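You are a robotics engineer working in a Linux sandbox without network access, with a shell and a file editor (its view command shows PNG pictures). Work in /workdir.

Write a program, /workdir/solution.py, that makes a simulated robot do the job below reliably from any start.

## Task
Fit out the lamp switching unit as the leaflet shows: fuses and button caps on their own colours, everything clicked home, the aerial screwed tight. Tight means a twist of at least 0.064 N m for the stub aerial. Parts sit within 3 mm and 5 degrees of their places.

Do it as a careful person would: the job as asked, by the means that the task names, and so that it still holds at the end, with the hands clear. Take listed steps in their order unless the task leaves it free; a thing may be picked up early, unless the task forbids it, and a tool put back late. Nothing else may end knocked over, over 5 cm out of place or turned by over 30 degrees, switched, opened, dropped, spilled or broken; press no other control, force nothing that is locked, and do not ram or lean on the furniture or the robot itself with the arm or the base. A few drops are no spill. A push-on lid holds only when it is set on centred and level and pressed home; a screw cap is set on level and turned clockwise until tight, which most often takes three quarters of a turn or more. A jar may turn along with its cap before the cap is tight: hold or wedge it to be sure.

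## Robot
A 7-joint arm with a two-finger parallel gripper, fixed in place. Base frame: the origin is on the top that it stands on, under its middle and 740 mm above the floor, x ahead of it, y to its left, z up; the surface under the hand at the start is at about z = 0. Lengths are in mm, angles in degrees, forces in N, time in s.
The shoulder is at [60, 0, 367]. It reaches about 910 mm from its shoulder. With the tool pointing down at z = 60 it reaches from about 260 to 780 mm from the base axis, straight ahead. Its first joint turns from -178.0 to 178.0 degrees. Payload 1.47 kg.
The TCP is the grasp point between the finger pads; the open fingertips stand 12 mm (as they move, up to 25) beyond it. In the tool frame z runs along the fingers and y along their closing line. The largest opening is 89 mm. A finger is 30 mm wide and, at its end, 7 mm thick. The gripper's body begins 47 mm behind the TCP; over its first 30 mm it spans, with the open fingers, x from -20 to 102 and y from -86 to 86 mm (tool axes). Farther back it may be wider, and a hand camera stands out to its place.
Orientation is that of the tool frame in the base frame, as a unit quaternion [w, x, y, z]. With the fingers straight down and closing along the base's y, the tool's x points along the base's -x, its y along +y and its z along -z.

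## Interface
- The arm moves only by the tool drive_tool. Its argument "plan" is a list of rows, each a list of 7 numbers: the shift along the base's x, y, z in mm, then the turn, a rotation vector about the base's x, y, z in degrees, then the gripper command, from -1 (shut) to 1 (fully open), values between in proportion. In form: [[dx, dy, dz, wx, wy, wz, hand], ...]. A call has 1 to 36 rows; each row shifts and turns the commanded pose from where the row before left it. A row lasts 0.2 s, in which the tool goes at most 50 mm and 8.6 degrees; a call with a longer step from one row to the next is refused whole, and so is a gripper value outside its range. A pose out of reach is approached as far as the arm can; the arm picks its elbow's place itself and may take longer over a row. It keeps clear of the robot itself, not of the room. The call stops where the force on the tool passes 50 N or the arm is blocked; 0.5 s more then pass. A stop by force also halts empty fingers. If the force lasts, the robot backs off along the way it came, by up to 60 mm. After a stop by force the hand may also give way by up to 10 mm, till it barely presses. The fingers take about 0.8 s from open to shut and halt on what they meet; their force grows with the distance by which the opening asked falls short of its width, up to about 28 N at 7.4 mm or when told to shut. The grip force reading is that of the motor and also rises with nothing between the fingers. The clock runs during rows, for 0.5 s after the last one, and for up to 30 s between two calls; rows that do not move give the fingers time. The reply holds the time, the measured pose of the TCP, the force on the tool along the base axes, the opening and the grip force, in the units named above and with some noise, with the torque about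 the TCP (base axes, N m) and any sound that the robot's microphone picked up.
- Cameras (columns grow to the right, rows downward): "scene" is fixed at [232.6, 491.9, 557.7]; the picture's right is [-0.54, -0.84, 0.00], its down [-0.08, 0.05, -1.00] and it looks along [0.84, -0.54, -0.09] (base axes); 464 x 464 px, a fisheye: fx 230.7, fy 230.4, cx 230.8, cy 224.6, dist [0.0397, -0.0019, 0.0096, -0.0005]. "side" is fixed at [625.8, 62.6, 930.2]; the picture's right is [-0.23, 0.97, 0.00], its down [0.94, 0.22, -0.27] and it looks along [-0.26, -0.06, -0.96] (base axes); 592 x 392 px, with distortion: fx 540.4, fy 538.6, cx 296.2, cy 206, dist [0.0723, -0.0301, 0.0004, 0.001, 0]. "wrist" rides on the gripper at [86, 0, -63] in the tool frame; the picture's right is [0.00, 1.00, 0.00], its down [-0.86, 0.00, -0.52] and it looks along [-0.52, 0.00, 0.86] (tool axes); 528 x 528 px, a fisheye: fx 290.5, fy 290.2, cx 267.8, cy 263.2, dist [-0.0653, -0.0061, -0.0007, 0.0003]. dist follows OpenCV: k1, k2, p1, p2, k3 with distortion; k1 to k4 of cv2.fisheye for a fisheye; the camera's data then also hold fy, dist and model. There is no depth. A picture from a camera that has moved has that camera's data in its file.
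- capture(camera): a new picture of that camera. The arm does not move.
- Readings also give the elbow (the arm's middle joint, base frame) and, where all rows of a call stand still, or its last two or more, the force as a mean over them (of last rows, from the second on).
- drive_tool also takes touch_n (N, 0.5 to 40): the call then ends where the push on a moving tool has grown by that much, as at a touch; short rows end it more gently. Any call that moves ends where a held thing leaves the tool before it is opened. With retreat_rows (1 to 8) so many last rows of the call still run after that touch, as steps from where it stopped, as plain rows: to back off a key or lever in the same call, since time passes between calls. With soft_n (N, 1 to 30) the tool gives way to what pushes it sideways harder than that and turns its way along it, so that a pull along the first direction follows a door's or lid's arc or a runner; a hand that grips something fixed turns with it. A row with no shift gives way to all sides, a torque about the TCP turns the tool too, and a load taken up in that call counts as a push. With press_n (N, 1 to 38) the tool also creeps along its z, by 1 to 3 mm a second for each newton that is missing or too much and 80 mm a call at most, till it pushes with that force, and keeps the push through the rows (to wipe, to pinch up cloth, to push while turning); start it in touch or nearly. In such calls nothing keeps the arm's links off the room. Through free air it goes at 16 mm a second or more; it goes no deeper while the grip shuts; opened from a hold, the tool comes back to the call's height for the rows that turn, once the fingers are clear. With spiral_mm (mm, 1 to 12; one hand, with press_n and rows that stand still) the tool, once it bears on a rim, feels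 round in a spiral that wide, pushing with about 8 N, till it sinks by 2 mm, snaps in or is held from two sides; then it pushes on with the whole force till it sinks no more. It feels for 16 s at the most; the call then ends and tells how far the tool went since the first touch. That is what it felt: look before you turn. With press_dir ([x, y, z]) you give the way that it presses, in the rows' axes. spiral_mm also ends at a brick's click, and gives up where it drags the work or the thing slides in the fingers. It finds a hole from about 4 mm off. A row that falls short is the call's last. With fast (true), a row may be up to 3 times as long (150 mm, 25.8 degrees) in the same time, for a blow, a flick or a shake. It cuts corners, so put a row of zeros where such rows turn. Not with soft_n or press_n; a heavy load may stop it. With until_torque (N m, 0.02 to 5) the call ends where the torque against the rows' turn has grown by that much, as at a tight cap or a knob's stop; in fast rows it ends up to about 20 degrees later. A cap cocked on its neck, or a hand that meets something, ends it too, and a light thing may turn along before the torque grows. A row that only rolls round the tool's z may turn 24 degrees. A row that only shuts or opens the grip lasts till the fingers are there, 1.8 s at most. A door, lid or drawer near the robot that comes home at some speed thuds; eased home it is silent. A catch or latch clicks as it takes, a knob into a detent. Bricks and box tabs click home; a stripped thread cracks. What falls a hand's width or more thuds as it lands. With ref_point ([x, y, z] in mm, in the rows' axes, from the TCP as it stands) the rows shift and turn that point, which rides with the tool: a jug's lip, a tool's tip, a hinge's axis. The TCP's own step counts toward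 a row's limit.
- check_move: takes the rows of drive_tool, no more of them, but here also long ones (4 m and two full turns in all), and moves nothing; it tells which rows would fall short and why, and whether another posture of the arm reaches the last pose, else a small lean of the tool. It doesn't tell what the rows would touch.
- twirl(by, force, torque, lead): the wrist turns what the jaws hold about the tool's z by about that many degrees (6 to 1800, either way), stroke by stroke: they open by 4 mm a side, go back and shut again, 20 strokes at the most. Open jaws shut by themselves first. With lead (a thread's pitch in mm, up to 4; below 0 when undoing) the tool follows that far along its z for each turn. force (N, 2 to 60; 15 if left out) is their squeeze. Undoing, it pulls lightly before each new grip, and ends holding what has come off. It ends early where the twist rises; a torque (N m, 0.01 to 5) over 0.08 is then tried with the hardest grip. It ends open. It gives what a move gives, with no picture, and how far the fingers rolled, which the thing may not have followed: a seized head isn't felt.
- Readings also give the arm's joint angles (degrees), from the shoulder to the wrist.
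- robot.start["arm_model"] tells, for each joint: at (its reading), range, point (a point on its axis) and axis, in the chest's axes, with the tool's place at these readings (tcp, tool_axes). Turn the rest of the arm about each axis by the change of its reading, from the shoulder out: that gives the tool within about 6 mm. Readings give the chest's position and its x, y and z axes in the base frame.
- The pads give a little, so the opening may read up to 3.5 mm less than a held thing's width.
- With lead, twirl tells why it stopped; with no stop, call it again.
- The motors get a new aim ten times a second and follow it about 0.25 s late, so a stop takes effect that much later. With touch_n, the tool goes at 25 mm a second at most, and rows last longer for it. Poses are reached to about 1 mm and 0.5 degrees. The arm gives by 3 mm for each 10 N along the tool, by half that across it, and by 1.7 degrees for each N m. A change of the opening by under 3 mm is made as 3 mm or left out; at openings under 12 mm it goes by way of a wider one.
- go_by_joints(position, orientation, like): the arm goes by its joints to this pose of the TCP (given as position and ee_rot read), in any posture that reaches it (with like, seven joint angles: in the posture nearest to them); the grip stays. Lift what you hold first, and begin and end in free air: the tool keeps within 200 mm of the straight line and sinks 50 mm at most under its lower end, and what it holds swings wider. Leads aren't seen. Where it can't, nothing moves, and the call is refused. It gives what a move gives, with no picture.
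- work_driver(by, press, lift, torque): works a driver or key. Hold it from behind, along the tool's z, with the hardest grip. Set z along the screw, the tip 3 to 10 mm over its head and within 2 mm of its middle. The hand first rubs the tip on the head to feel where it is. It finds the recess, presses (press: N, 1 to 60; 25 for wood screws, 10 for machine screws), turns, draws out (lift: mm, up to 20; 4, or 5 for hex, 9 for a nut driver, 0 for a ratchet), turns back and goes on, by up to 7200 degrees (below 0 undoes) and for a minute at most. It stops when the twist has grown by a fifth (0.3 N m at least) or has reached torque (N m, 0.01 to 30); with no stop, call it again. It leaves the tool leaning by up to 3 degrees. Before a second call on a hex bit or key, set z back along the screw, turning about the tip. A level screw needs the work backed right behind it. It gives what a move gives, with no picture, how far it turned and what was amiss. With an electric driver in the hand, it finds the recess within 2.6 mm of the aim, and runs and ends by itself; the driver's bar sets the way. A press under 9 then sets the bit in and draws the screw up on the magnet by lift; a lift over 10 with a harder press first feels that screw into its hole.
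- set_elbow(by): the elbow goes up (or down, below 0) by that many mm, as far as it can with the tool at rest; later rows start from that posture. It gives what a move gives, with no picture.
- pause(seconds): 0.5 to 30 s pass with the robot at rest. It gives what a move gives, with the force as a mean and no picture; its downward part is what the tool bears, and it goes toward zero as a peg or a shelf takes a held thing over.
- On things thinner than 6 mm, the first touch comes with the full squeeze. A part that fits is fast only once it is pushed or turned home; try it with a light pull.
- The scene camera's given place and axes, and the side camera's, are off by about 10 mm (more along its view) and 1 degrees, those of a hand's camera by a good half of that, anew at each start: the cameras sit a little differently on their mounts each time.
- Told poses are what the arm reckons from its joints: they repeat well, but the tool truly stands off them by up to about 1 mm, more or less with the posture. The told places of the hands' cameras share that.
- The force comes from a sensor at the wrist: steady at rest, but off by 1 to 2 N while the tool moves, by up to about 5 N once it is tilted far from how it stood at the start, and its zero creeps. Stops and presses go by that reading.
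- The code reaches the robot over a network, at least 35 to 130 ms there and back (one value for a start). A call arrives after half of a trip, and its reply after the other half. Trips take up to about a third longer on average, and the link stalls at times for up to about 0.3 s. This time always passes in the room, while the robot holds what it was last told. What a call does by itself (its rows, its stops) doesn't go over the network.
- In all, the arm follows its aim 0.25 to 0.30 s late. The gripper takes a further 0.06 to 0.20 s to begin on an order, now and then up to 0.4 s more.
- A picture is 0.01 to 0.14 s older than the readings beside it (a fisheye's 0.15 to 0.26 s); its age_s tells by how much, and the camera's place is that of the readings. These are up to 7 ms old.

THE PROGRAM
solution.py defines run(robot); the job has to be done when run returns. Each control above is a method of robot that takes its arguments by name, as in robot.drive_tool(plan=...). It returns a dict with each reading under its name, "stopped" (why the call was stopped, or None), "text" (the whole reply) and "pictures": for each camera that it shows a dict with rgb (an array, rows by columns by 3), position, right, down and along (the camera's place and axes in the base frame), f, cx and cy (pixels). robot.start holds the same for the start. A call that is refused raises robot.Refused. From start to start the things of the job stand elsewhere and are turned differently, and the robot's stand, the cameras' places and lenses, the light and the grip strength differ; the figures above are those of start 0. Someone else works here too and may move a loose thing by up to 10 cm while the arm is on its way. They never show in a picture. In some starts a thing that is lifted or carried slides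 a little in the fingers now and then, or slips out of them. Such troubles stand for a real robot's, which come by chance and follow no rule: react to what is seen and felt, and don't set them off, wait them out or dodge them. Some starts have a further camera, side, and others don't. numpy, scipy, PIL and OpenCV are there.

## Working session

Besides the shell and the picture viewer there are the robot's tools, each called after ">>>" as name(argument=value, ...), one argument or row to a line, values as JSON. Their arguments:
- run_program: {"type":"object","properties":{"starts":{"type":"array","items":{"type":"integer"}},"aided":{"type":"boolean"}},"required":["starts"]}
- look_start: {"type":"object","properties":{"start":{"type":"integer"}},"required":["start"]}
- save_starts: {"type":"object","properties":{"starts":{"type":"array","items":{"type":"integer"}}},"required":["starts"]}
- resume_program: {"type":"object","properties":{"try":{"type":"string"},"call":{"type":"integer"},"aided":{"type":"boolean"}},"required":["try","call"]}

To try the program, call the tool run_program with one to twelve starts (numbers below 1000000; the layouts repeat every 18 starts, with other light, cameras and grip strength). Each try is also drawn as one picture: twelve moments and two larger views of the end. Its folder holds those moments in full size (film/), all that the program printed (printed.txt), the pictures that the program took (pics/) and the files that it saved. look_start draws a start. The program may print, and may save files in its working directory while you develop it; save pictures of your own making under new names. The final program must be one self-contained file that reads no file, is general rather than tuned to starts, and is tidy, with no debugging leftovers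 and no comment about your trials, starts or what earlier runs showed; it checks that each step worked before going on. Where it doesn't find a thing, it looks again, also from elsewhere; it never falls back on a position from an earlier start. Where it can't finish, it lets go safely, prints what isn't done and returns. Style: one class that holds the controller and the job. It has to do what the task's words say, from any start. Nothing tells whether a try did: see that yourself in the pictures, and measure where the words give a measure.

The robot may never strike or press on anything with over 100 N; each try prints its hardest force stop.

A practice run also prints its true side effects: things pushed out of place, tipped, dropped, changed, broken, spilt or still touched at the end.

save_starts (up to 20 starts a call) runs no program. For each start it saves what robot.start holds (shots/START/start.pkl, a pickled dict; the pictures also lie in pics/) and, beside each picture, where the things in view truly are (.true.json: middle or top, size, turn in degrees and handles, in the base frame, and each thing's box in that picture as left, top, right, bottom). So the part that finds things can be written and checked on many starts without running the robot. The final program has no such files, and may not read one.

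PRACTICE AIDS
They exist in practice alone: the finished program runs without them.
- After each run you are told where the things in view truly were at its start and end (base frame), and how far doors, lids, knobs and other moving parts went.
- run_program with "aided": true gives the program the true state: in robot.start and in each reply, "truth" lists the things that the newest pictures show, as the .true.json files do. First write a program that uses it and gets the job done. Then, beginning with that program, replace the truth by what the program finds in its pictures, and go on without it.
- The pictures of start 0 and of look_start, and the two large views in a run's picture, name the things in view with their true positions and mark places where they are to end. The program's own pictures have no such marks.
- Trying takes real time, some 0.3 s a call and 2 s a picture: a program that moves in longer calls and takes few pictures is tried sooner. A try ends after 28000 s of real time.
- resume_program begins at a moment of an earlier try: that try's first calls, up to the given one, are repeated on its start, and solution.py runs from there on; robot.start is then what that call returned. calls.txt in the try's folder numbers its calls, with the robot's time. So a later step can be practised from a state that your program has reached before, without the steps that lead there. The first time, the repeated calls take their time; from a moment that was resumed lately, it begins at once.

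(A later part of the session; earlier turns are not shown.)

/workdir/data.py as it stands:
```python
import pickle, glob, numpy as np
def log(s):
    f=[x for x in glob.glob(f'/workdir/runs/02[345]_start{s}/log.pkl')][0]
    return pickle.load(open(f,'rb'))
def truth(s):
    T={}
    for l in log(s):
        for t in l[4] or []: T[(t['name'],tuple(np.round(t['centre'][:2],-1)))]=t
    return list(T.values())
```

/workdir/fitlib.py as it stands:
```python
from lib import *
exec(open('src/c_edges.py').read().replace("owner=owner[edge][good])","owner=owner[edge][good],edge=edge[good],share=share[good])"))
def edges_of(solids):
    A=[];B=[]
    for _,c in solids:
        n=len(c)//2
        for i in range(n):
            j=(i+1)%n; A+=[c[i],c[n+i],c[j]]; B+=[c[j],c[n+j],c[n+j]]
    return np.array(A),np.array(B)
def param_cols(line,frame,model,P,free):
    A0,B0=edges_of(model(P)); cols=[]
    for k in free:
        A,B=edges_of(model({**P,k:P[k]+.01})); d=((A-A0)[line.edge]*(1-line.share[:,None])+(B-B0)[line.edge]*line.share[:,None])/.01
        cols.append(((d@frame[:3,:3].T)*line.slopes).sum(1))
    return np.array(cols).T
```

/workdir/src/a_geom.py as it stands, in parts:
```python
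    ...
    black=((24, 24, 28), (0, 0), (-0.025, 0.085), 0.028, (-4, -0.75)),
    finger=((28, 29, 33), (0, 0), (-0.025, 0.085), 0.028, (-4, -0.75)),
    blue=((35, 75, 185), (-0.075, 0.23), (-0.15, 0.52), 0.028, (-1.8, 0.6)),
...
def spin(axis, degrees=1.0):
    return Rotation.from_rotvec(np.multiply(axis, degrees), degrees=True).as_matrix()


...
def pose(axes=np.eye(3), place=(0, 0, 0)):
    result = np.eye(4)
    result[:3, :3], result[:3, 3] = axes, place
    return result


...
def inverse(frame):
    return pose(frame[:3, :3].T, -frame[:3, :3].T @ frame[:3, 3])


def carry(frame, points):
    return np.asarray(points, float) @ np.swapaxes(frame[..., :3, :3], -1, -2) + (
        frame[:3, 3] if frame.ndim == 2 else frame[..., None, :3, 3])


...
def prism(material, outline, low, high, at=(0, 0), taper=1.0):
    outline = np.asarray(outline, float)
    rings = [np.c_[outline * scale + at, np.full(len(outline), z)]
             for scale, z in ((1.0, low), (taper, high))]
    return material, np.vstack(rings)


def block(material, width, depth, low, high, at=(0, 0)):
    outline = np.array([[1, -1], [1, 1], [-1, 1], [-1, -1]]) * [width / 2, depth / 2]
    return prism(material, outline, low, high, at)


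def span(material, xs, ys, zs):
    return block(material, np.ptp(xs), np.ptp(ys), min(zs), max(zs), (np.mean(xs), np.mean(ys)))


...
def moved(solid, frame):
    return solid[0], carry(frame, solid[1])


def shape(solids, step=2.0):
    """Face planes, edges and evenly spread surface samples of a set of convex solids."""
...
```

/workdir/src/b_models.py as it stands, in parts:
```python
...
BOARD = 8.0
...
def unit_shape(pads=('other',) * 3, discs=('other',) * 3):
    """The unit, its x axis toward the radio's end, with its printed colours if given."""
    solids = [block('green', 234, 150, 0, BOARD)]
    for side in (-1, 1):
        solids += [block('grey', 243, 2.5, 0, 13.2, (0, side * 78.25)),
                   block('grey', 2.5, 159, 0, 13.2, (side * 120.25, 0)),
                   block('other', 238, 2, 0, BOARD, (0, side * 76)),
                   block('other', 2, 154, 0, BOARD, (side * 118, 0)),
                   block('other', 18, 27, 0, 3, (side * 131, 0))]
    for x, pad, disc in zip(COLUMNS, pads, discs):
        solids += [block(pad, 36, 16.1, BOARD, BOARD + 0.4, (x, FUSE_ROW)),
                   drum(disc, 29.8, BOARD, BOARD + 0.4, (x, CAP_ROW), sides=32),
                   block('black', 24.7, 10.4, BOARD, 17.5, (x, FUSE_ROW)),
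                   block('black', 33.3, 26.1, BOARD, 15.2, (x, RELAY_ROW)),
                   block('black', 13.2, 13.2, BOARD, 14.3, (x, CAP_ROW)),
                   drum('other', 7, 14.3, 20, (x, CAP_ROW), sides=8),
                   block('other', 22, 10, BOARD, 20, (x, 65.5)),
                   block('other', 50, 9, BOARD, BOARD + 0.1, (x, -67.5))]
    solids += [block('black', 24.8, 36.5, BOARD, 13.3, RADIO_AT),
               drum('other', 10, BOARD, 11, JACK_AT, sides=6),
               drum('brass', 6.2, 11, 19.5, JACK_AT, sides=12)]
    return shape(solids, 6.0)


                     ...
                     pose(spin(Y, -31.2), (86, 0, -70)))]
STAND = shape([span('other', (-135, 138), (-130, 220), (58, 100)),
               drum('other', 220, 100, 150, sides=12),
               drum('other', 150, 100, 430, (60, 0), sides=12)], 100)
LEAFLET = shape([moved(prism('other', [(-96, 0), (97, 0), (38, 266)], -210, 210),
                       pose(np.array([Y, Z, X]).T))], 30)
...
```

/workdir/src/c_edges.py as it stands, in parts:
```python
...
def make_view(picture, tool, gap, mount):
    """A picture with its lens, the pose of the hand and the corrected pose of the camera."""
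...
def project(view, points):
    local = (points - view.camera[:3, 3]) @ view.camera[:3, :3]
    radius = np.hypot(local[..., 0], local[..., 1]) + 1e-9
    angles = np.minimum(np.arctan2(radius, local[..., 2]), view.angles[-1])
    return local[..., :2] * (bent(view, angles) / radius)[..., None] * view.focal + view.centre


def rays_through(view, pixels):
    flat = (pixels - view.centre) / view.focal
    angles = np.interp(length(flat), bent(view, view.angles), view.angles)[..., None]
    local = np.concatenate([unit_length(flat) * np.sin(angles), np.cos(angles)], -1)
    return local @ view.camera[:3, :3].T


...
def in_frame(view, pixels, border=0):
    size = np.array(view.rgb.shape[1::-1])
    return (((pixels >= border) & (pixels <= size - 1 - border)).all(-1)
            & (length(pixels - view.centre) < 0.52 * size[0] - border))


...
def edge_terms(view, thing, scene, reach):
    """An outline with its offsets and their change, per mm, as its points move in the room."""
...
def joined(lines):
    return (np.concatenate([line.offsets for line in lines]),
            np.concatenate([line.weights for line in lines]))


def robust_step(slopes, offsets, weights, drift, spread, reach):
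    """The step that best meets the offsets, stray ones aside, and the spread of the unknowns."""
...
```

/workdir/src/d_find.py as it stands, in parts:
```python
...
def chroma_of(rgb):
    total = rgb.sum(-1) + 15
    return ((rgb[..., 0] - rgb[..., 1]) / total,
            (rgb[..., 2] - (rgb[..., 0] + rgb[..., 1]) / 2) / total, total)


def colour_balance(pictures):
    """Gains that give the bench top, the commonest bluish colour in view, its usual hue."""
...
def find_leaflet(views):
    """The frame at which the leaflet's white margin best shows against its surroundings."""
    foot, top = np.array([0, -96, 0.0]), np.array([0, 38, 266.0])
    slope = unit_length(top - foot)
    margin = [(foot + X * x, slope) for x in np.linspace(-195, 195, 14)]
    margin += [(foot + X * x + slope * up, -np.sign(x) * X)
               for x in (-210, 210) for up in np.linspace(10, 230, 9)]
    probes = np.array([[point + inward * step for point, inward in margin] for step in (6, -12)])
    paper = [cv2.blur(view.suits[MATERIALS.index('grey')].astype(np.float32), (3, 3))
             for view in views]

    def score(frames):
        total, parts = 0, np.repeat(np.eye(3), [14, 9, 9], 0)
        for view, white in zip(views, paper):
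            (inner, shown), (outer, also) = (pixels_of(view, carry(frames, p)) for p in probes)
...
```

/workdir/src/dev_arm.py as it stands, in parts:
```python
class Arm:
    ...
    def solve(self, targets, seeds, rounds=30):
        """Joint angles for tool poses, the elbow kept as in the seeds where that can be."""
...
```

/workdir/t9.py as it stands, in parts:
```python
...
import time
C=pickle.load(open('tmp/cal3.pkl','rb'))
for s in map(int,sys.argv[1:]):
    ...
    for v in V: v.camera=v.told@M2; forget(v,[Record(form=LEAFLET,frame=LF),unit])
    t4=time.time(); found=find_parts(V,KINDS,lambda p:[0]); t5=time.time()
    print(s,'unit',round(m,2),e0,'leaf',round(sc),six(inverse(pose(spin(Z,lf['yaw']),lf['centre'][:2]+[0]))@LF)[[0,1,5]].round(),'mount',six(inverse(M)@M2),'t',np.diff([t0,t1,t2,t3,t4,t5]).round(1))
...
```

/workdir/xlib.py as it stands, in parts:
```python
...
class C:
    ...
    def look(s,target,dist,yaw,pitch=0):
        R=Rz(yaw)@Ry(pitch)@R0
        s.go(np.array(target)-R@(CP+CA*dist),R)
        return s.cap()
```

View /workdir/tmp/a.png

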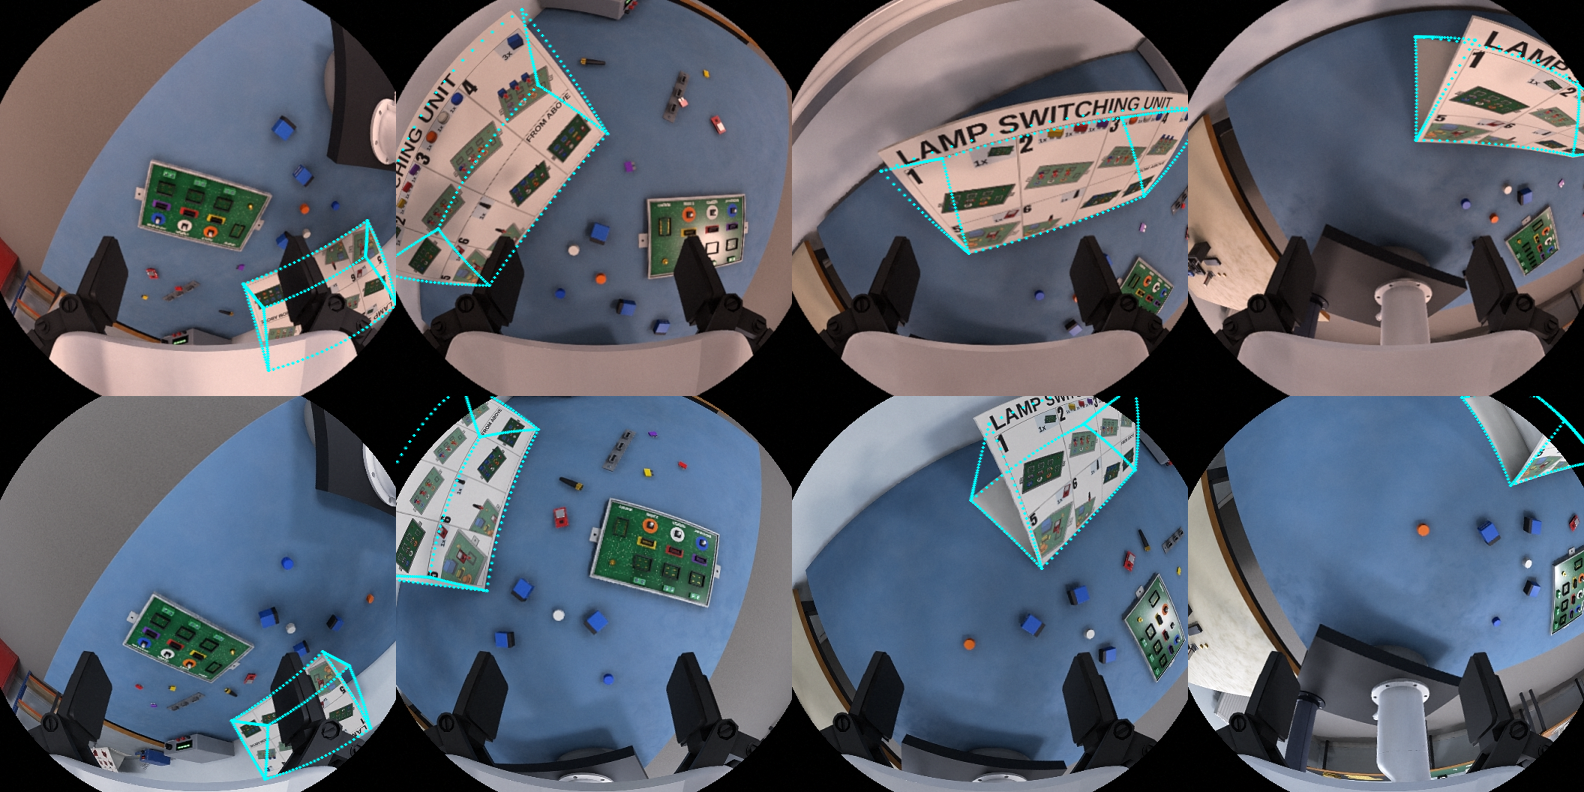

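```bash
cd /workdir && cat > t10.py <<'EOF'
from fitlib import *
C=pickle.load(open('tmp/cal3.pkl','rb')); ims=[]
model=lambda P:[moved(prism('white', [(P['f'], 0), (P['b'], 0), (P['a'], P['h'])], -P['w'], P['w']),pose(np.array([Y, Z, X]).T))]
for s in range(18):
    L=log(s); M=C[s][0]; lf=[t for t in truth(s) if t['name']=='leaflet'][0]
    bal=colour_balance([l[1]['rgb'] for l in L[:9]])
    body=np.array([np.median(l[1]['rgb'][470:500,200:330].reshape(-1,3),0)*bal for l in L])
    leaf=pose(spin(Z,lf['yaw']),lf['centre'][:2]+[0]); V=[make_view(l[1],l[3],l[2],M) for l in L]
    pap=[]
    for v in V:
        uv=project(v,carry(leaf,[[x,-92,11] for x in range(-190,190,10)])); uv=uv[in_frame(v,uv,3)&(uv[:,1]<290)].astype(int); pap+=list(v.rgb[uv[:,1],uv[:,0]]*bal)
    P=dict(f=-96,b=97,a=0,h=265,w=210); fr=list(P)
    for reach in(12,8,5,3):
        t=Record(form=shape(model(P),60),frame=leaf); ls=[edge_terms(v,t,[t,v.hand],reach) for v in V]; ls=[l for l in ls if len(l.points)]
        st=robust_step(np.vstack([param_cols(l,leaf,model,P,fr) for l in ls]),*joined(ls),np.zeros(5),[10]*5,reach)
        for k,d in zip(fr,st): P[k]+=d
    print(s,bal,'body',np.median(np.stack(chroma_of(body)[:2],1),0).round(3).tolist(),'paper',np.round(chroma_of(np.median(pap,0))[:2],3).tolist(),np.array(list(P.values())).round())
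EOF
python t10.py
```

```text
0 [1. 1. 1.] body [-0.001, 0.024] paper [0.007000000216066837, 0.003000000026077032] [-93.  83.  32. 241. 210.]
1 [0.99 1.   1.  ] body [0.004, 0.016] paper [0.014000000432133675, -0.007000000216066837] [-93.  94.  35. 238. 211.]
2 [1. 1. 1.] body [-0.003, 0.023] paper [0.006000000052154064, 0.003000000026077032] [-94.  93.  36. 240. 211.]
3 [1.01 1.   1.  ] body [-0.005, 0.025] paper [0.006000000052154064, 0.003000000026077032] [-95.  96.  24. 256. 209.]
4 [0.99 0.99 1.02] body [-0.024, 0.049] paper [0.00800000037997961, 0.0010000000474974513] [-92.  98.  19. 237. 211.]
5 [0.98 1.01 1.  ] body [-0.035, 0.067] paper [0.010999999940395355, -0.006000000052154064] [-93.  98.  41. 245. 212.]
6 [1. 1. 1.] body [-0.011, 0.038] paper [0.008999999612569809, -0.0020000000949949026] [-93.  96.  35. 248. 210.]
7 [0.99 1.   1.01] body [-0.001, 0.021] paper [0.007000000216066837, -0.003000000026077032] [-94.  90.  12. 258. 210.]
8 [1.01 1.   0.99] body [-0.004, 0.024] paper [0.00800000037997961, 0.0] [-94.  97.  36. 249. 210.]
9 [1.   1.   1.01] body [-0.011, 0.033] paper [0.00800000037997961, -0.0020000000949949026] [-92. 100.   8. 201. 211.]
10 [0.98 1.01 1.01] body [-0.0, 0.018] paper [0.006000000052154064, 0.0] [-93.  98.  31. 226. 212.]
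11 [1. 1. 1.] body [-0.012, 0.036] paper [0.004000000189989805, 0.0020000000949949026] [-93.  97.  31. 226. 212.]
12 [0.98 0.99 1.03] body [-0.004, 0.024] paper [0.007000000216066837, 0.0020000000949949026] [-94.  97.  13. 247. 209.]
13 [0.85 1.02 1.12] body [-0.003, 0.024] paper [0.003000000026077032, 0.0020000000949949026] [-94. 106.  27. 227. 209.]
14 [1.03 1.   0.97] body [-0.003, 0.022] paper [0.008999999612569809, 0.0010000000474974513] [-94.  86.  41. 244. 211.]
15 [1. 1. 1.] body [-0.0, 0.021] paper [0.008999999612569809, -0.0020000000949949026] [-94.  88.  26. 226. 210.]
16 [1.   0.99 1.01] body [-0.027, 0.062] paper [0.00800000037997961, -0.0010000000474974513] [-93.  98.  36. 249. 211.]
17 [1.03 0.99 0.98] body [-0.024, 0.041] paper [0.009999999776482582, -0.003000000026077032] [-93. 100.  16. 205. 211.]
```

```bash
cd /workdir && cat > t10.py <<'EOF'
from lib import *
C=pickle.load(open('tmp/cal3.pkl','rb'))
def tri(s,obs):
    L=log(s); M=C[s][0]; lf=[t for t in truth(s) if t['name']=='leaflet'][0]; leaf=pose(spin(Z,lf['yaw']),lf['centre'][:2]+[0]); A=0;b=0
    for i,p in obs:
        v=make_view(L[i][1],L[i][3],L[i][2],M); r=rays_through(v,np.array(p)/.75); Q=np.eye(3)-np.outer(r,r); A=A+Q; b=b+Q@v.camera[:3,3]
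        e=carry(inverse(leaf),v.camera[:3,3]); d=r@leaf[:3,:3]; print('  at x=+-210',[e+d*(x-e[0])/d[0] for x in(-210,210)])
    print(carry(inverse(leaf),np.linalg.solve(A,b)))
tri(13,[(4,(88,148)),(6,(284,17))]); tri(13,[(4,(176,251)),(6,(228,140))]); tri(17,[(4,(183,19))]+[(4,(183,19.1))])
EOF
python t10.py
```

```text
  at x=+-210 [array([-210.  ,   58.04,  261.22]), array([ 210.  , -282.3 , 1081.95])]
  at x=+-210 [array([-210.  ,   53.41,  265.43]), array([ 210.  ,  474.83, -782.61])]
[-208.82   55.82  263.04]
  at x=+-210 [array([-210.  ,  -91.94,   -1.45]), array([ 210.  ,  387.82, 2255.59])]
  at x=+-210 [array([-210.  ,  -94.69,    6.07]), array([  210.  , -1127.82, -3589.07])]
[-209.42  -92.77    4.97]
  at x=+-210 [array([-210.  ,   55.25,  268.07]), array([ 210.  ,  580.81, -308.95])]
  at x=+-210 [array([-210.  ,   55.27,  267.91]), array([ 210.  ,  580.89, -309.79])]
[-305.51  -64.26  399.28]
```

```bash
cd /workdir && python - <<'EOF'
s=open('src/b_models.py').read()
s=s.replace("[(-96, 0), (97, 0), (38, 266)], -210, 210)","[(-100, 0), (102, 0), (54, 273)], -215, 215)")
s=s.replace("block('black', 24.7, 10.4, BOARD","block('socket', 24.7, 10.4, BOARD").replace("block('black', 33.3","block('socket', 33.3").replace("block('black', 13.2","block('socket', 13.2").replace("block('black', 24.8","block('socket', 24.8")
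s=s.replace("""STAND = shape([span('other', (-135, 138), (-130, 220), (58, 100)),
""","""STAND = shape([span('other', (-135, 138), (-130, 220), (58, 100)),
               span('other', (-135, 110), (-110, 200), (0, 58)),
""")
open('src/b_models.py','w').write(s)
s=open('src/a_geom.py').read()
s=s.replace("    finger=((28","    socket=((24, 24, 28), (0, 0), (-0.025, 0.085), 0.35, (-4, -0.7)),\n    finger=((28")
open('src/a_geom.py','w').write(s)
s=open('src/d_find.py').read()
s=s.replace("foot, top = np.array([0, -96, 0.0]), np.array([0, 38, 266.0])","foot, top = np.array([0, -95, 0.0]), np.array([0, 56, 266.0])").replace("np.linspace(10, 230, 9)","np.linspace(10, 250, 9)")
open('src/d_find.py','w').write(s)
EOF
sed -i "s/found=find_parts(V,KINDS,lambda p:\[0\])/found=find_parts(V,KINDS,lambda p:[0],lambda p:distance(unit.form,carry(inverse(unit.frame),p*[1,1,0]))>0)/" t9.py
export OMP_NUM_THREADS=1 OPENBLAS_NUM_THREADS=1; (python t9.py 0 1 2 3 4 5 6 7 8 > tmp/o1 2>&1 & python t9.py 9 10 11 12 13 14 15 16 17 > tmp/o2 2>&1; wait); cat tmp/o1 tmp/o2 | sed -e 's/mount.*//' -e 's/^ .*EXTRA/   /' | paste - - | cut -c1-330
```

```text
0 unit 0.48 [ 2.19 -2.29  0.79] leaf 156 [ 0. -4.  1.] 	    [('rack', 'rack', 0.57, [660.0, -262.0])]
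1 unit 0.54 [ 2.35 -1.87  0.11] leaf 132 [-1. -3. -0.] 	    [('rack', 'rack', 0.48, [799.0, 83.0])]
2 unit 0.53 [-0.21 -0.9   0.33] leaf 154 [-6. -1. -0.] 	    [('rack', 'rack', 0.52, [656.0, -400.0])]
3 unit 0.42 [ 5.49 -3.15 -0.52] leaf 42 [-455.  316.   -2.] 	    [('cap', 'white', 0.47, [580.0, -397.0]), ('fuse', 'red', 0.26, [489.0, -578.0])]
4 unit 0.53 [ 3.33 -1.92 -0.5 ] leaf 132 [-2. -4.  0.] 	    [('rack', 'rack', 0.54, [587.0, -400.0]), ('fuse', 'red', 0.41, [571.0, -601.0]), ('cap', 'white', 0.58, [889.0, -375.0])]
5 unit 0.53 [ 4.51 -2.84  0.21] leaf 90 [2. 1. 0.] 	    [('rack', 'rack', 0.54, [231.0, -651.0]), ('rack', 'rack', 0.24, [472.0, -860.0])]
6 unit 0.49 [-4.99 -4.29 -0.54] leaf 61 [ 6. 11. -0.] 	    [('rack', 'rack', 0.49, [695.0, -436.0]), ('rack', 'rack', 0.6, [530.0, -46.0]), ('fuse', 'red', 0.5, [660.0, -334.0]), ('cap', 'white', 0.53, [604.0, -119.0])]
7 unit 0.48 [ 1.66 -0.51 -0.84] leaf 93 [ 2. -3. -0.] 	    [('rack', 'rack', 0.54, [692.0, -438.0]), ('cap', 'blue', 0.21, [307.0, -277.0])]
8 unit 0.55 [ 3.09 -0.17  0.24] leaf 124 [-1. -2. -0.] 	    [('rack', 'rack', 0.54, [623.0, -439.0])]
9 unit 0.51 [ 2.68  4.36 -0.07] leaf 53 [ 4.  3. -0.] 	    [('rack', 'rack', 0.47, [730.0, -399.0])]
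10 unit 0.52 [ 3.24 -1.63 -0.53] leaf 121 [-2.  2. -0.] 	    [('rack', 'rack', 0.43, [652.0, -326.0]), ('fuse', 'red', 0.43, [556.0, -475.0])]
11 unit 0.5 [4.26 4.   0.45] leaf 124 [-3.  2. -0.] 	    [('rack', 'rack', 0.53, [692.0, -296.0])]
12 unit 0.53 [ 0.96  0.37 -0.73] leaf 123 [ 1. -1. -0.] 	    [('rack', 'rack', 0.56, [556.0, -439.0]), ('rack', 'rack', 0.46, [894.0, -400.0]), ('cap', 'white', 0.24, [925.0, -318.0])]
13 unit 0.47 [-1.32  3.13 -0.67] leaf 155 [-1.  0.  0.] 	    [('rack', 'rack', 0.48, [589.0, -401.0]), ('cap', 'white', 0.61, [895.0, -376.0])]
14 unit 0.5 [-1.17  5.75 -0.77] leaf 130 [-1.  5. -1.] 	    [('rack', 'rack', 0.5, [236.0, -18.0])]
15 unit 0.45 [ 0.02 -1.08  0.92] leaf 131 [-4. -0.  0.] 	    [('rack', 'rack', 0.55, [658.0, -331.0])]
16 unit 0.54 [-3.32  1.37  0.05] leaf 91 [-6.  3. -1.] 	    [('rack', 'rack', 0.5, [694.0, -433.0]), ('fuse', 'red', 0.28, [534.0, -610.0])]
17 unit 0.53 [ 7.07  0.21 -0.16] leaf 45 [-3. 17. -1.] 	    [('rack', 'rack', 0.53, [730.0, -329.0]), ('rack', 'rack', 0.38, [636.0, -9.0]), ('cap', 'white', 0.59, [756.0, -83.0]), ('cap', 'white', 0.59, [789.0, -103.0])]
```

```bash
cd /workdir
cat xlib.py xlib2.py; tail -60 x1.py; ls runs | tr '\n' ' '
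```

```text
import numpy as np, time, cv2
from scipy.spatial.transform import Rotation as Ro
np.set_printoptions(precision=2,suppress=True,linewidth=170)
def q2R(q): return Ro.from_quat([q[1],q[2],q[3],q[0]]).as_matrix()
def R2q(R):
    q=Ro.from_matrix(R).as_quat(); return [float(q[3]),float(q[0]),float(q[1]),float(q[2])]
CP=np.array([86,0,-63.]); CA=np.array([-0.5175,0,0.8556])
def Rz(a): return Ro.from_euler('z',a,degrees=True).as_matrix()
def Ry(a): return Ro.from_euler('y',a,degrees=True).as_matrix()
def Rx(a): return Ro.from_euler('x',a,degrees=True).as_matrix()
R0=np.diag([-1.,1,-1])
def brief(o):
    return ' | '.join(l for l in o['text'].split('\n') if not l.startswith(('chest','elbow')))
class C:
    def __init__(s,r):
        s.r=r; s.sync(r.start); s.h=2*r.start['finger_gap']/89-1 if r.start['gripper_force']<1 else -1
        s.h=min(s.h,1)
    def sync(s,o):
        s.last=o; s.p=np.array(o['position']); s.R=q2R(o['ee_rot'])
    def go(s,p,R=None,h=None,step=45,v=True,**kw):
        if h is not None: s.h=h
        if R is None: R=s.R
        while True:
            d=np.array(p)-s.p; w=Ro.from_matrix(R@s.R.T).as_rotvec(degrees=True)
            n=int(max(1,np.ceil(np.linalg.norm(d)/step),np.ceil(np.linalg.norm(w)/8)))
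            k=min(n,34)
            o=s.r.drive_tool(plan=[[*(d/n),*(w/n),s.h]]*k+([] if kw else [[0]*6+[s.h]]*2),**kw)
            s.p=s.p+d*k/n; s.R=Ro.from_rotvec(w*k/n,degrees=True).as_matrix()@s.R
            if v: print('go',np.round(s.p,1),brief(o))
            if o['stopped']: s.sync(o); break
            if k==n: break
        s.last=o; return o
    def grip(s,mm):
        s.h=float(np.clip(2*mm/89-1,-1,1))
        o=s.r.drive_tool(plan=[[0]*6+[s.h]]*3); print('grip',mm,brief(o)); s.last=o; return o
    def jump(s,p,R,like=None):
        t=time.time()
        o=s.r.go_by_joints(position=list(map(float,p)),orientation=R2q(R),**({'like':list(map(float,like))} if like is not None else {}))
        print('jump',np.round(p,1),round(time.time()-t,1),brief(o)); s.p=np.array(p,float); s.R=R; s.last=o; return o
    def cap(s,cam='wrist'):
        return s.r.capture(camera=cam)['pictures'][cam]
    def look(s,target,dist,yaw,pitch=0):
        R=Rz(yaw)@Ry(pitch)@R0
        s.go(np.array(target)-R@(CP+CA*dist),R)
        return s.cap()
import sys; sys.path.insert(0,'/workdir')
import pickle, geo, m1
Q1,HE=pickle.load(open('/workdir/tmp/m2.pkl','rb'))
def tipz(g): return 12+np.sqrt(55**2-(g/2-9)**2)-42.04
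def unit_pose(c,guess=None):
    pic=c.cap(); best=None
    for XY in ([guess] if guess is not None else [(313.2,-136.6),(296.5,-207.1)]):
        cam=geo.WCam(pic); Q,_,_,S=geo.fit(m1.unit,dict(Q1,X=XY[0],Y=XY[1]),['X','Y','yaw'],[cam],HE,rngs=(9,6,4,2),fit_he=False,quiet=True,gamma=2.2,dv_sig=(.1,.02))
        m=np.median(abs(S[0]['r']))
        if best is None or m<best[0]: best=(m,np.array([Q['X'],Q['Y'],0]),Rz(Q['yaw']))
    print('unit',best[0],best[1]); return best[1:]
def grasp(t,camhigh,a0,n0,gap):
    """part frame: x=width,y=n (up face when lying),z=a. returns tool R,p in part frame"""
    t=np.radians(t); a=np.array([0,0,1.]); n=np.array([0,1.,0])
    z=-(np.sin(t)*a+np.cos(t)*n); up=-np.cos(t)*a+np.sin(t)*n
    x=up if camhigh else -up
    R=np.array([x,np.cross(z,x),z]).T
    return R,a0*a+n0*n+16*up-tipz(gap)*z

def F(o): return np.array(o.get('mean force',o['wrist_force']))
KNOWN=('time_s','position','ee_rot','wrist_force','mean force','moment','finger_gap','gripper_force','joint','elbow','chest')
def extra(o): return [l for l in o['text'].split('\n') if not l.startswith(KNOWN)]
def fine(c,p,R=None):
    if R is None: R=c.R
    o=c.go(p,R,v=False)
    for i in range(3):
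        e=np.array(p)-o['position']; w=Ro.from_matrix(R@q2R(o['ee_rot']).T).as_rotvec(degrees=True); print('   err',e,w)
        if abs(e).max()<.16 and abs(w).max()<.2: break
        o=c.go(c.p+e*.8,Ro.from_rotvec(w*.8,degrees=True).as_matrix()@c.R,v=False)
def steps(c,n,dz=-1,fmax=12):
    for i in range(n):
        o=c.r.drive_tool(plan=[[0,0,dz,0,0,0,c.h]]+[[0]*6+[c.h]]*3); c.last=o; c.p=c.p+[0,0,dz]
        print('  ',o['position'],F(o),o['moment'],o['finger_gap'],extra(o))
        if o['stopped']: c.sync(o); break
        if np.linalg.norm(F(o))>fmax: break
def extra(o): return [l for l in o['text'].split('\n') if not l.startswith(KNOWN+('joints allow',))]
def run(robot):
    c=C(robot); c.h=-1
    U=np.array([313.25,-136.65,0]); RU=Rz(47.54); pp=U+RU@[-82,-9,0]
    o=robot.drive_tool(plan=[[0]*6+[-1]]*2); c.sync(o); R=Rz(137.54)@R0
    def mv(u,v,z,say=True):
        o=c.go(pp+RU@[u,v,z],R,v=False)
        if say: print((u,v,z),RU.T@(o['position']-pp),RU.T@F(o),extra(o))
    mv(0,0,58); mv(0,0,51.5)
    for d in (.5,1,1.5,2,0,-.5,-1,-1.5,-2,0): mv(0,d,51.5)
    for d in (.5,1,1.5,2,0,-.5,-1,-1.5,-2,0): mv(d,0,51.5)
    for (u,v) in ((0,1.),(0,2.),(0,-2.),(1.5,0),(-2.5,0)):
        mv(0,0,59,False); mv(u,v,59,False); print('offset',u,v)
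        for z in (55,54,53,52,51,50): mv(u,v,z)
    mv(0,0,60)
002_start0 004_start0 005_start0 006_start0 007_start0 008_start0 009_start0 010_start0 011_start0 012_start0 013_start0 014_start0 015_start0 015_start1 015_start10 015_start11 015_start2 015_start3 015_start4 015_start5 015_start6 015_start7 015_start8 015_start9 016_start0 017_start0 018_start0 019_start0 020_start0 021_start0 022_start0 023_start0 023_start1 024_start2 024_start3 024_start4 024_start5 024_start6 024_start7 024_start8 024_start9 025_start10 025_start11 025_start12 025_start13 025_start14 025_start15 025_start16 025_start17 
```

```bash
cd /workdir && for r in 014 016 020 021; do echo "== $r"; sed -n '/^def run/,$p' runs/${r}_start0/solution.py | cut -c1-260; done; echo; grep -h "\[" runs/021_start0/printed.txt | tail -42 | cut -c1-170
```

```text
== 014
def run(robot):
    c=C(robot); c.h=-1
    U=np.array([313.25,-136.65,0]); RU=Rz(47.54)
    o=robot.drive_tool(plan=[[0]*6+[-1]]*2); c.sync(o)
    pp=U+RU@[-82,-9,0]; R=Rz(137.54)@R0
    c.go(pp+[0,0,24.3+37],R,v=False)
    o=robot.drive_tool(plan=[[0,0,-1,0,0,0,-1]]*20,touch_n=22); print(brief(o)); c.sync(o)
    c.go(pp+[0,0,130],v=False); c.grip(44); c.cap()
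    Rp=Rz(-12.88)@Rx(90); pp=np.array([560.22,-146.37,10.5])-Rp@[0,0,17.5]
    Rg,pg=grasp(52,True,29,-8,28)
    R=Rp@Rg; p=pp+Rp@pg; print(p,R2q(R))
    c.jump(p+[0,0,120],R); c.go(p+[0,0,40],v=False); c.cap(); fine(c,p,R); c.cap(); c.grip(0); c.go(p+[0,0,120],v=False); c.cap()
    Rp=RU@Rz(180); pp=U+RU@[-82,32,8]
    R=Rp@Rg; p=pp+Rp@pg; print('home',p)
    c.jump(p+[0,0,100],R); fine(c,p+[0,0,25],R); c.cap(); fine(c,p+[0,0,11],R); c.cap()
    steps(c,20,fmax=25); c.cap()
== 016
def run(robot):
    c=C(robot); c.h=-1
    U=np.array([313.25,-136.65,0]); RU=Rz(47.54)
    o=robot.drive_tool(plan=[[0,0,6.5,0,0,0,-1]]+[[0]*6+[-1]]*2); c.sync(o); print(F(o))
    o=robot.drive_tool(plan=[[0]*6+[0]]*2); c.h=0
    c.go(c.p+[0,0,100],v=False); c.grip(54)
    Rp=Rz(-41.98); pp=np.array([665.32,-148.44,0])
    Rg=R0; pg=np.array([0,0,tipz(40)+3.5])
    R=Rp@Rg; p=pp+Rp@pg
    c.jump(p+[0,0,120],R); c.go(p+[0,0,40],v=False); c.cap(); c.go(p,R,v=False); c.cap(); c.grip(0); c.go(p+[0,0,120],v=False); c.cap()
    Rp=RU; pp=U+RU@[88,-25,8]
    R=Rp@Rg; p=pp+Rp@pg; print('home',p)
    c.jump(p+[0,0,100],R); c.go(p+[0,0,25],R,v=False); c.cap(); fine(c,p+[0,0,9],R); c.cap()
    steps(c,18,fmax=20); c.cap()
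    c.go(c.p+[0,0,5],v=False); c.grip(50); c.go(c.p+[0,0,100],v=False); c.cap(); c.grip(30)
    Rp=Rz(-16.07)@Rx(94); pp=np.array([502.2,-253.82,5.3])-Rp@[0,0,27]
    Rg,pg=grasp(53,True,19,-4.5,12)
    R=Rp@Rg; p=pp+Rp@pg
    c.jump(p+[0,0,120],R); c.go(p+[0,0,40],v=False); c.cap(); c.go(p,R,v=False); c.cap(); c.grip(0); c.go(p+[0,0,120],v=False); c.cap()
    Rp=RU@Rz(180); pp=U+RU@[88,45,21.5]
    R=Rp@Rg; p=pp+Rp@pg; print('touch',p)
    c.jump(p+[0,0,100],R); c.go(p+[0,0,20],R,v=False); c.cap(); fine(c,p+[0,0,3],R); c.cap()
    steps(c,14,fmax=6); c.cap()
== 020
def run(robot):
    c=C(robot); c.h=2*22/89-1
    o=robot.drive_tool(plan=[[0]*6+[c.h]]*2); c.sync(o)
    U=np.array([313.25,-136.65,0]); RU=Rz(47.54); pp=U+RU@[88,45,0]
    for tip in (26,16):
        c.go(pp+[0,0,80+24],v=False); c.jump(pp+[0,0,80+24],Rz(173+130)@R0,like=[-7,0,0,160,0,20,-130]); c.go(pp+[0,0,tip+24.3])
        print('zero',mz(robot,c.h)); c.grip(0); c.cap()
        for T in (.06,.08,.1,.12,.15):
            o=robot.drive_tool(plan=[[0,0,0,0,0,-4,-1]]*8,until_torque=T)
            R=q2R(o['ee_rot']); print(T,round(np.degrees(np.arctan2(R[1,0],R[0,0])),1),o['moment'],F(o),o['finger_gap'],extra(o),mz(robot,-1))
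            o=robot.drive_tool(plan=[[0]*6+[2*22/89-1]]*2); c.grip(0)
        c.sync(o); c.grip(22)
    c.go(c.p+[0,0,60]); c.cap()
== 021
def run(robot):
    c=C(robot); c.h=2*26/89-1
    U=np.array([313.25,-136.65,0]); RU=Rz(47.54)
    o=robot.drive_tool(plan=[[0]*6+[c.h]]*2); c.sync(o)
    pp=U+RU@[88,45,17.6]; p=pp+[0,0,12+tipz(12)]
    R=Rz(173)@R0
    c.jump(p+[0,0,70],R,like=[-7,0,0,155,0,25,0]); c.go(p,v=False)
    for i in range(16):
        t=time.time()
        o=robot.twirl(by=100,force=40,torque=0.085,lead=0.8); q=robot.capture(camera='side')
        a=[(x['centre'],x.get('yaw'),x.get('tilt')) for x in q['truth'] if 'aerial' in x['name']]
        if i==0: print([x for x in q['truth'] if 'aerial' in x['name']])
        print(round(time.time()-t),o['position'],o['wrist_force'],extra(o),a)

jump [339.5 -41.3 124.5] 1.8 time_s: 316.1 | position: [339.4, -41.4, 124.4] | ee_rot: [0.0, 0.998, -0.06, 0.001] | wrist_force: [-0.2, -0.2, 0.2] | moment: [0.03, -0.04,
[{'name': 'stub aerial', 'centre': [340.0, -42.0, 44.0], 'size': [14.0, 14.0, 54.0], 'yaw': -141.0, 'tilt': 0, 'foot_top_z': [17.0, 71.0]}]
11 [340.5, -40.4, 54.3] [-0.3, 0.0, 0.1] ['fingers rolled: 100.0', 'strokes: 2'] [([340.0, -42.0, 44.0], -141.0, 0)]
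12 [341.2, -42.3, 54.1] [-0.4, -0.2, 0.2] ['fingers rolled: 100.0', 'strokes: 2'] [([340.0, -42.0, 44.0], 120.0, 0)]
25 [340.1, -41.7, 52.8] [-0.2, 0.1, 0.3] ['fingers rolled: 100.0', 'strokes: 2'] [([340.0, -42.0, 43.0], 19.0, 0)]
26 [339.9, -41.7, 52.6] [-0.4, -0.1, 0.3] ['fingers rolled: 100.0', 'strokes: 3'] [([340.0, -42.0, 43.0], -80.0, 0)]
17 [339.7, -41.6, 51.9] [-0.2, -0.1, 0.1] ['fingers rolled: 100.0', 'strokes: 2'] [([340.0, -42.0, 43.0], 179.0, 0)]
29 [339.6, -41.5, 52.8] [-0.4, 0.0, 0.2] ['fingers rolled: 100.0', 'strokes: 2'] [([340.0, -42.0, 43.0], 80.0, 0)]
27 [339.9, -41.5, 52.5] [-0.4, -0.1, 0.3] ['fingers rolled: 100.0', 'strokes: 3'] [([340.0, -42.0, 43.0], -20.0, 0)]
21 [340.1, -41.4, 52.7] [-0.4, -0.3, 0.3] ['fingers rolled: 100.0', 'strokes: 2'] [([340.0, -41.0, 42.0], -120.0, 0)]
28 [340.1, -41.7, 52.2] [-0.2, 0.0, 0.5] ['fingers rolled: 100.0', 'strokes: 2'] [([340.0, -41.0, 42.0], 140.0, 0)]
28 [339.6, -41.6, 52.3] [-0.3, 0.2, 0.2] ['fingers rolled: 100.0', 'strokes: 3'] [([340.0, -41.0, 42.0], 41.0, 0)]
20 [340.5, -42.0, 51.9] [-0.3, 0.0, 0.5] ['fingers rolled: 100.0', 'strokes: 2'] [([340.0, -41.0, 42.0], -58.0, 0)]
29 [340.5, -41.9, 52.1] [-0.3, 0.1, 0.4] ['fingers rolled: 100.0', 'strokes: 2'] [([340.0, -41.0, 42.0], -158.0, 0)]
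29 [340.0, -42.0, 52.2] [-0.4, 0.1, 0.3] ['fingers rolled: 100.0', 'strokes: 3'] [([340.0, -41.0, 42.0], 102.0, 0)]
22 [340.1, -42.0, 52.3] [-0.5, -0.1, 0.2] ['fingers rolled: 100.0', 'strokes: 2'] [([340.0, -41.0, 41.0], 3.0, 0)]
27 [340.4, -41.8, 52.1] [-0.3, -0.1, 0.5] ['fingers rolled: 30.0', 'strokes: 2', 'stopped: the twist at the wrist rose to the torque asked for'] [([340.0, -41.0, 41.0], -
16 [340.6, -41.8, 51.9] [-0.4, -0.2, 0.3] ['fingers rolled: 1.0', 'strokes: 2', 'stopped: the twist at the wrist rose to the torque asked for'] [([340.0, -41.0, 41.0], -4
```

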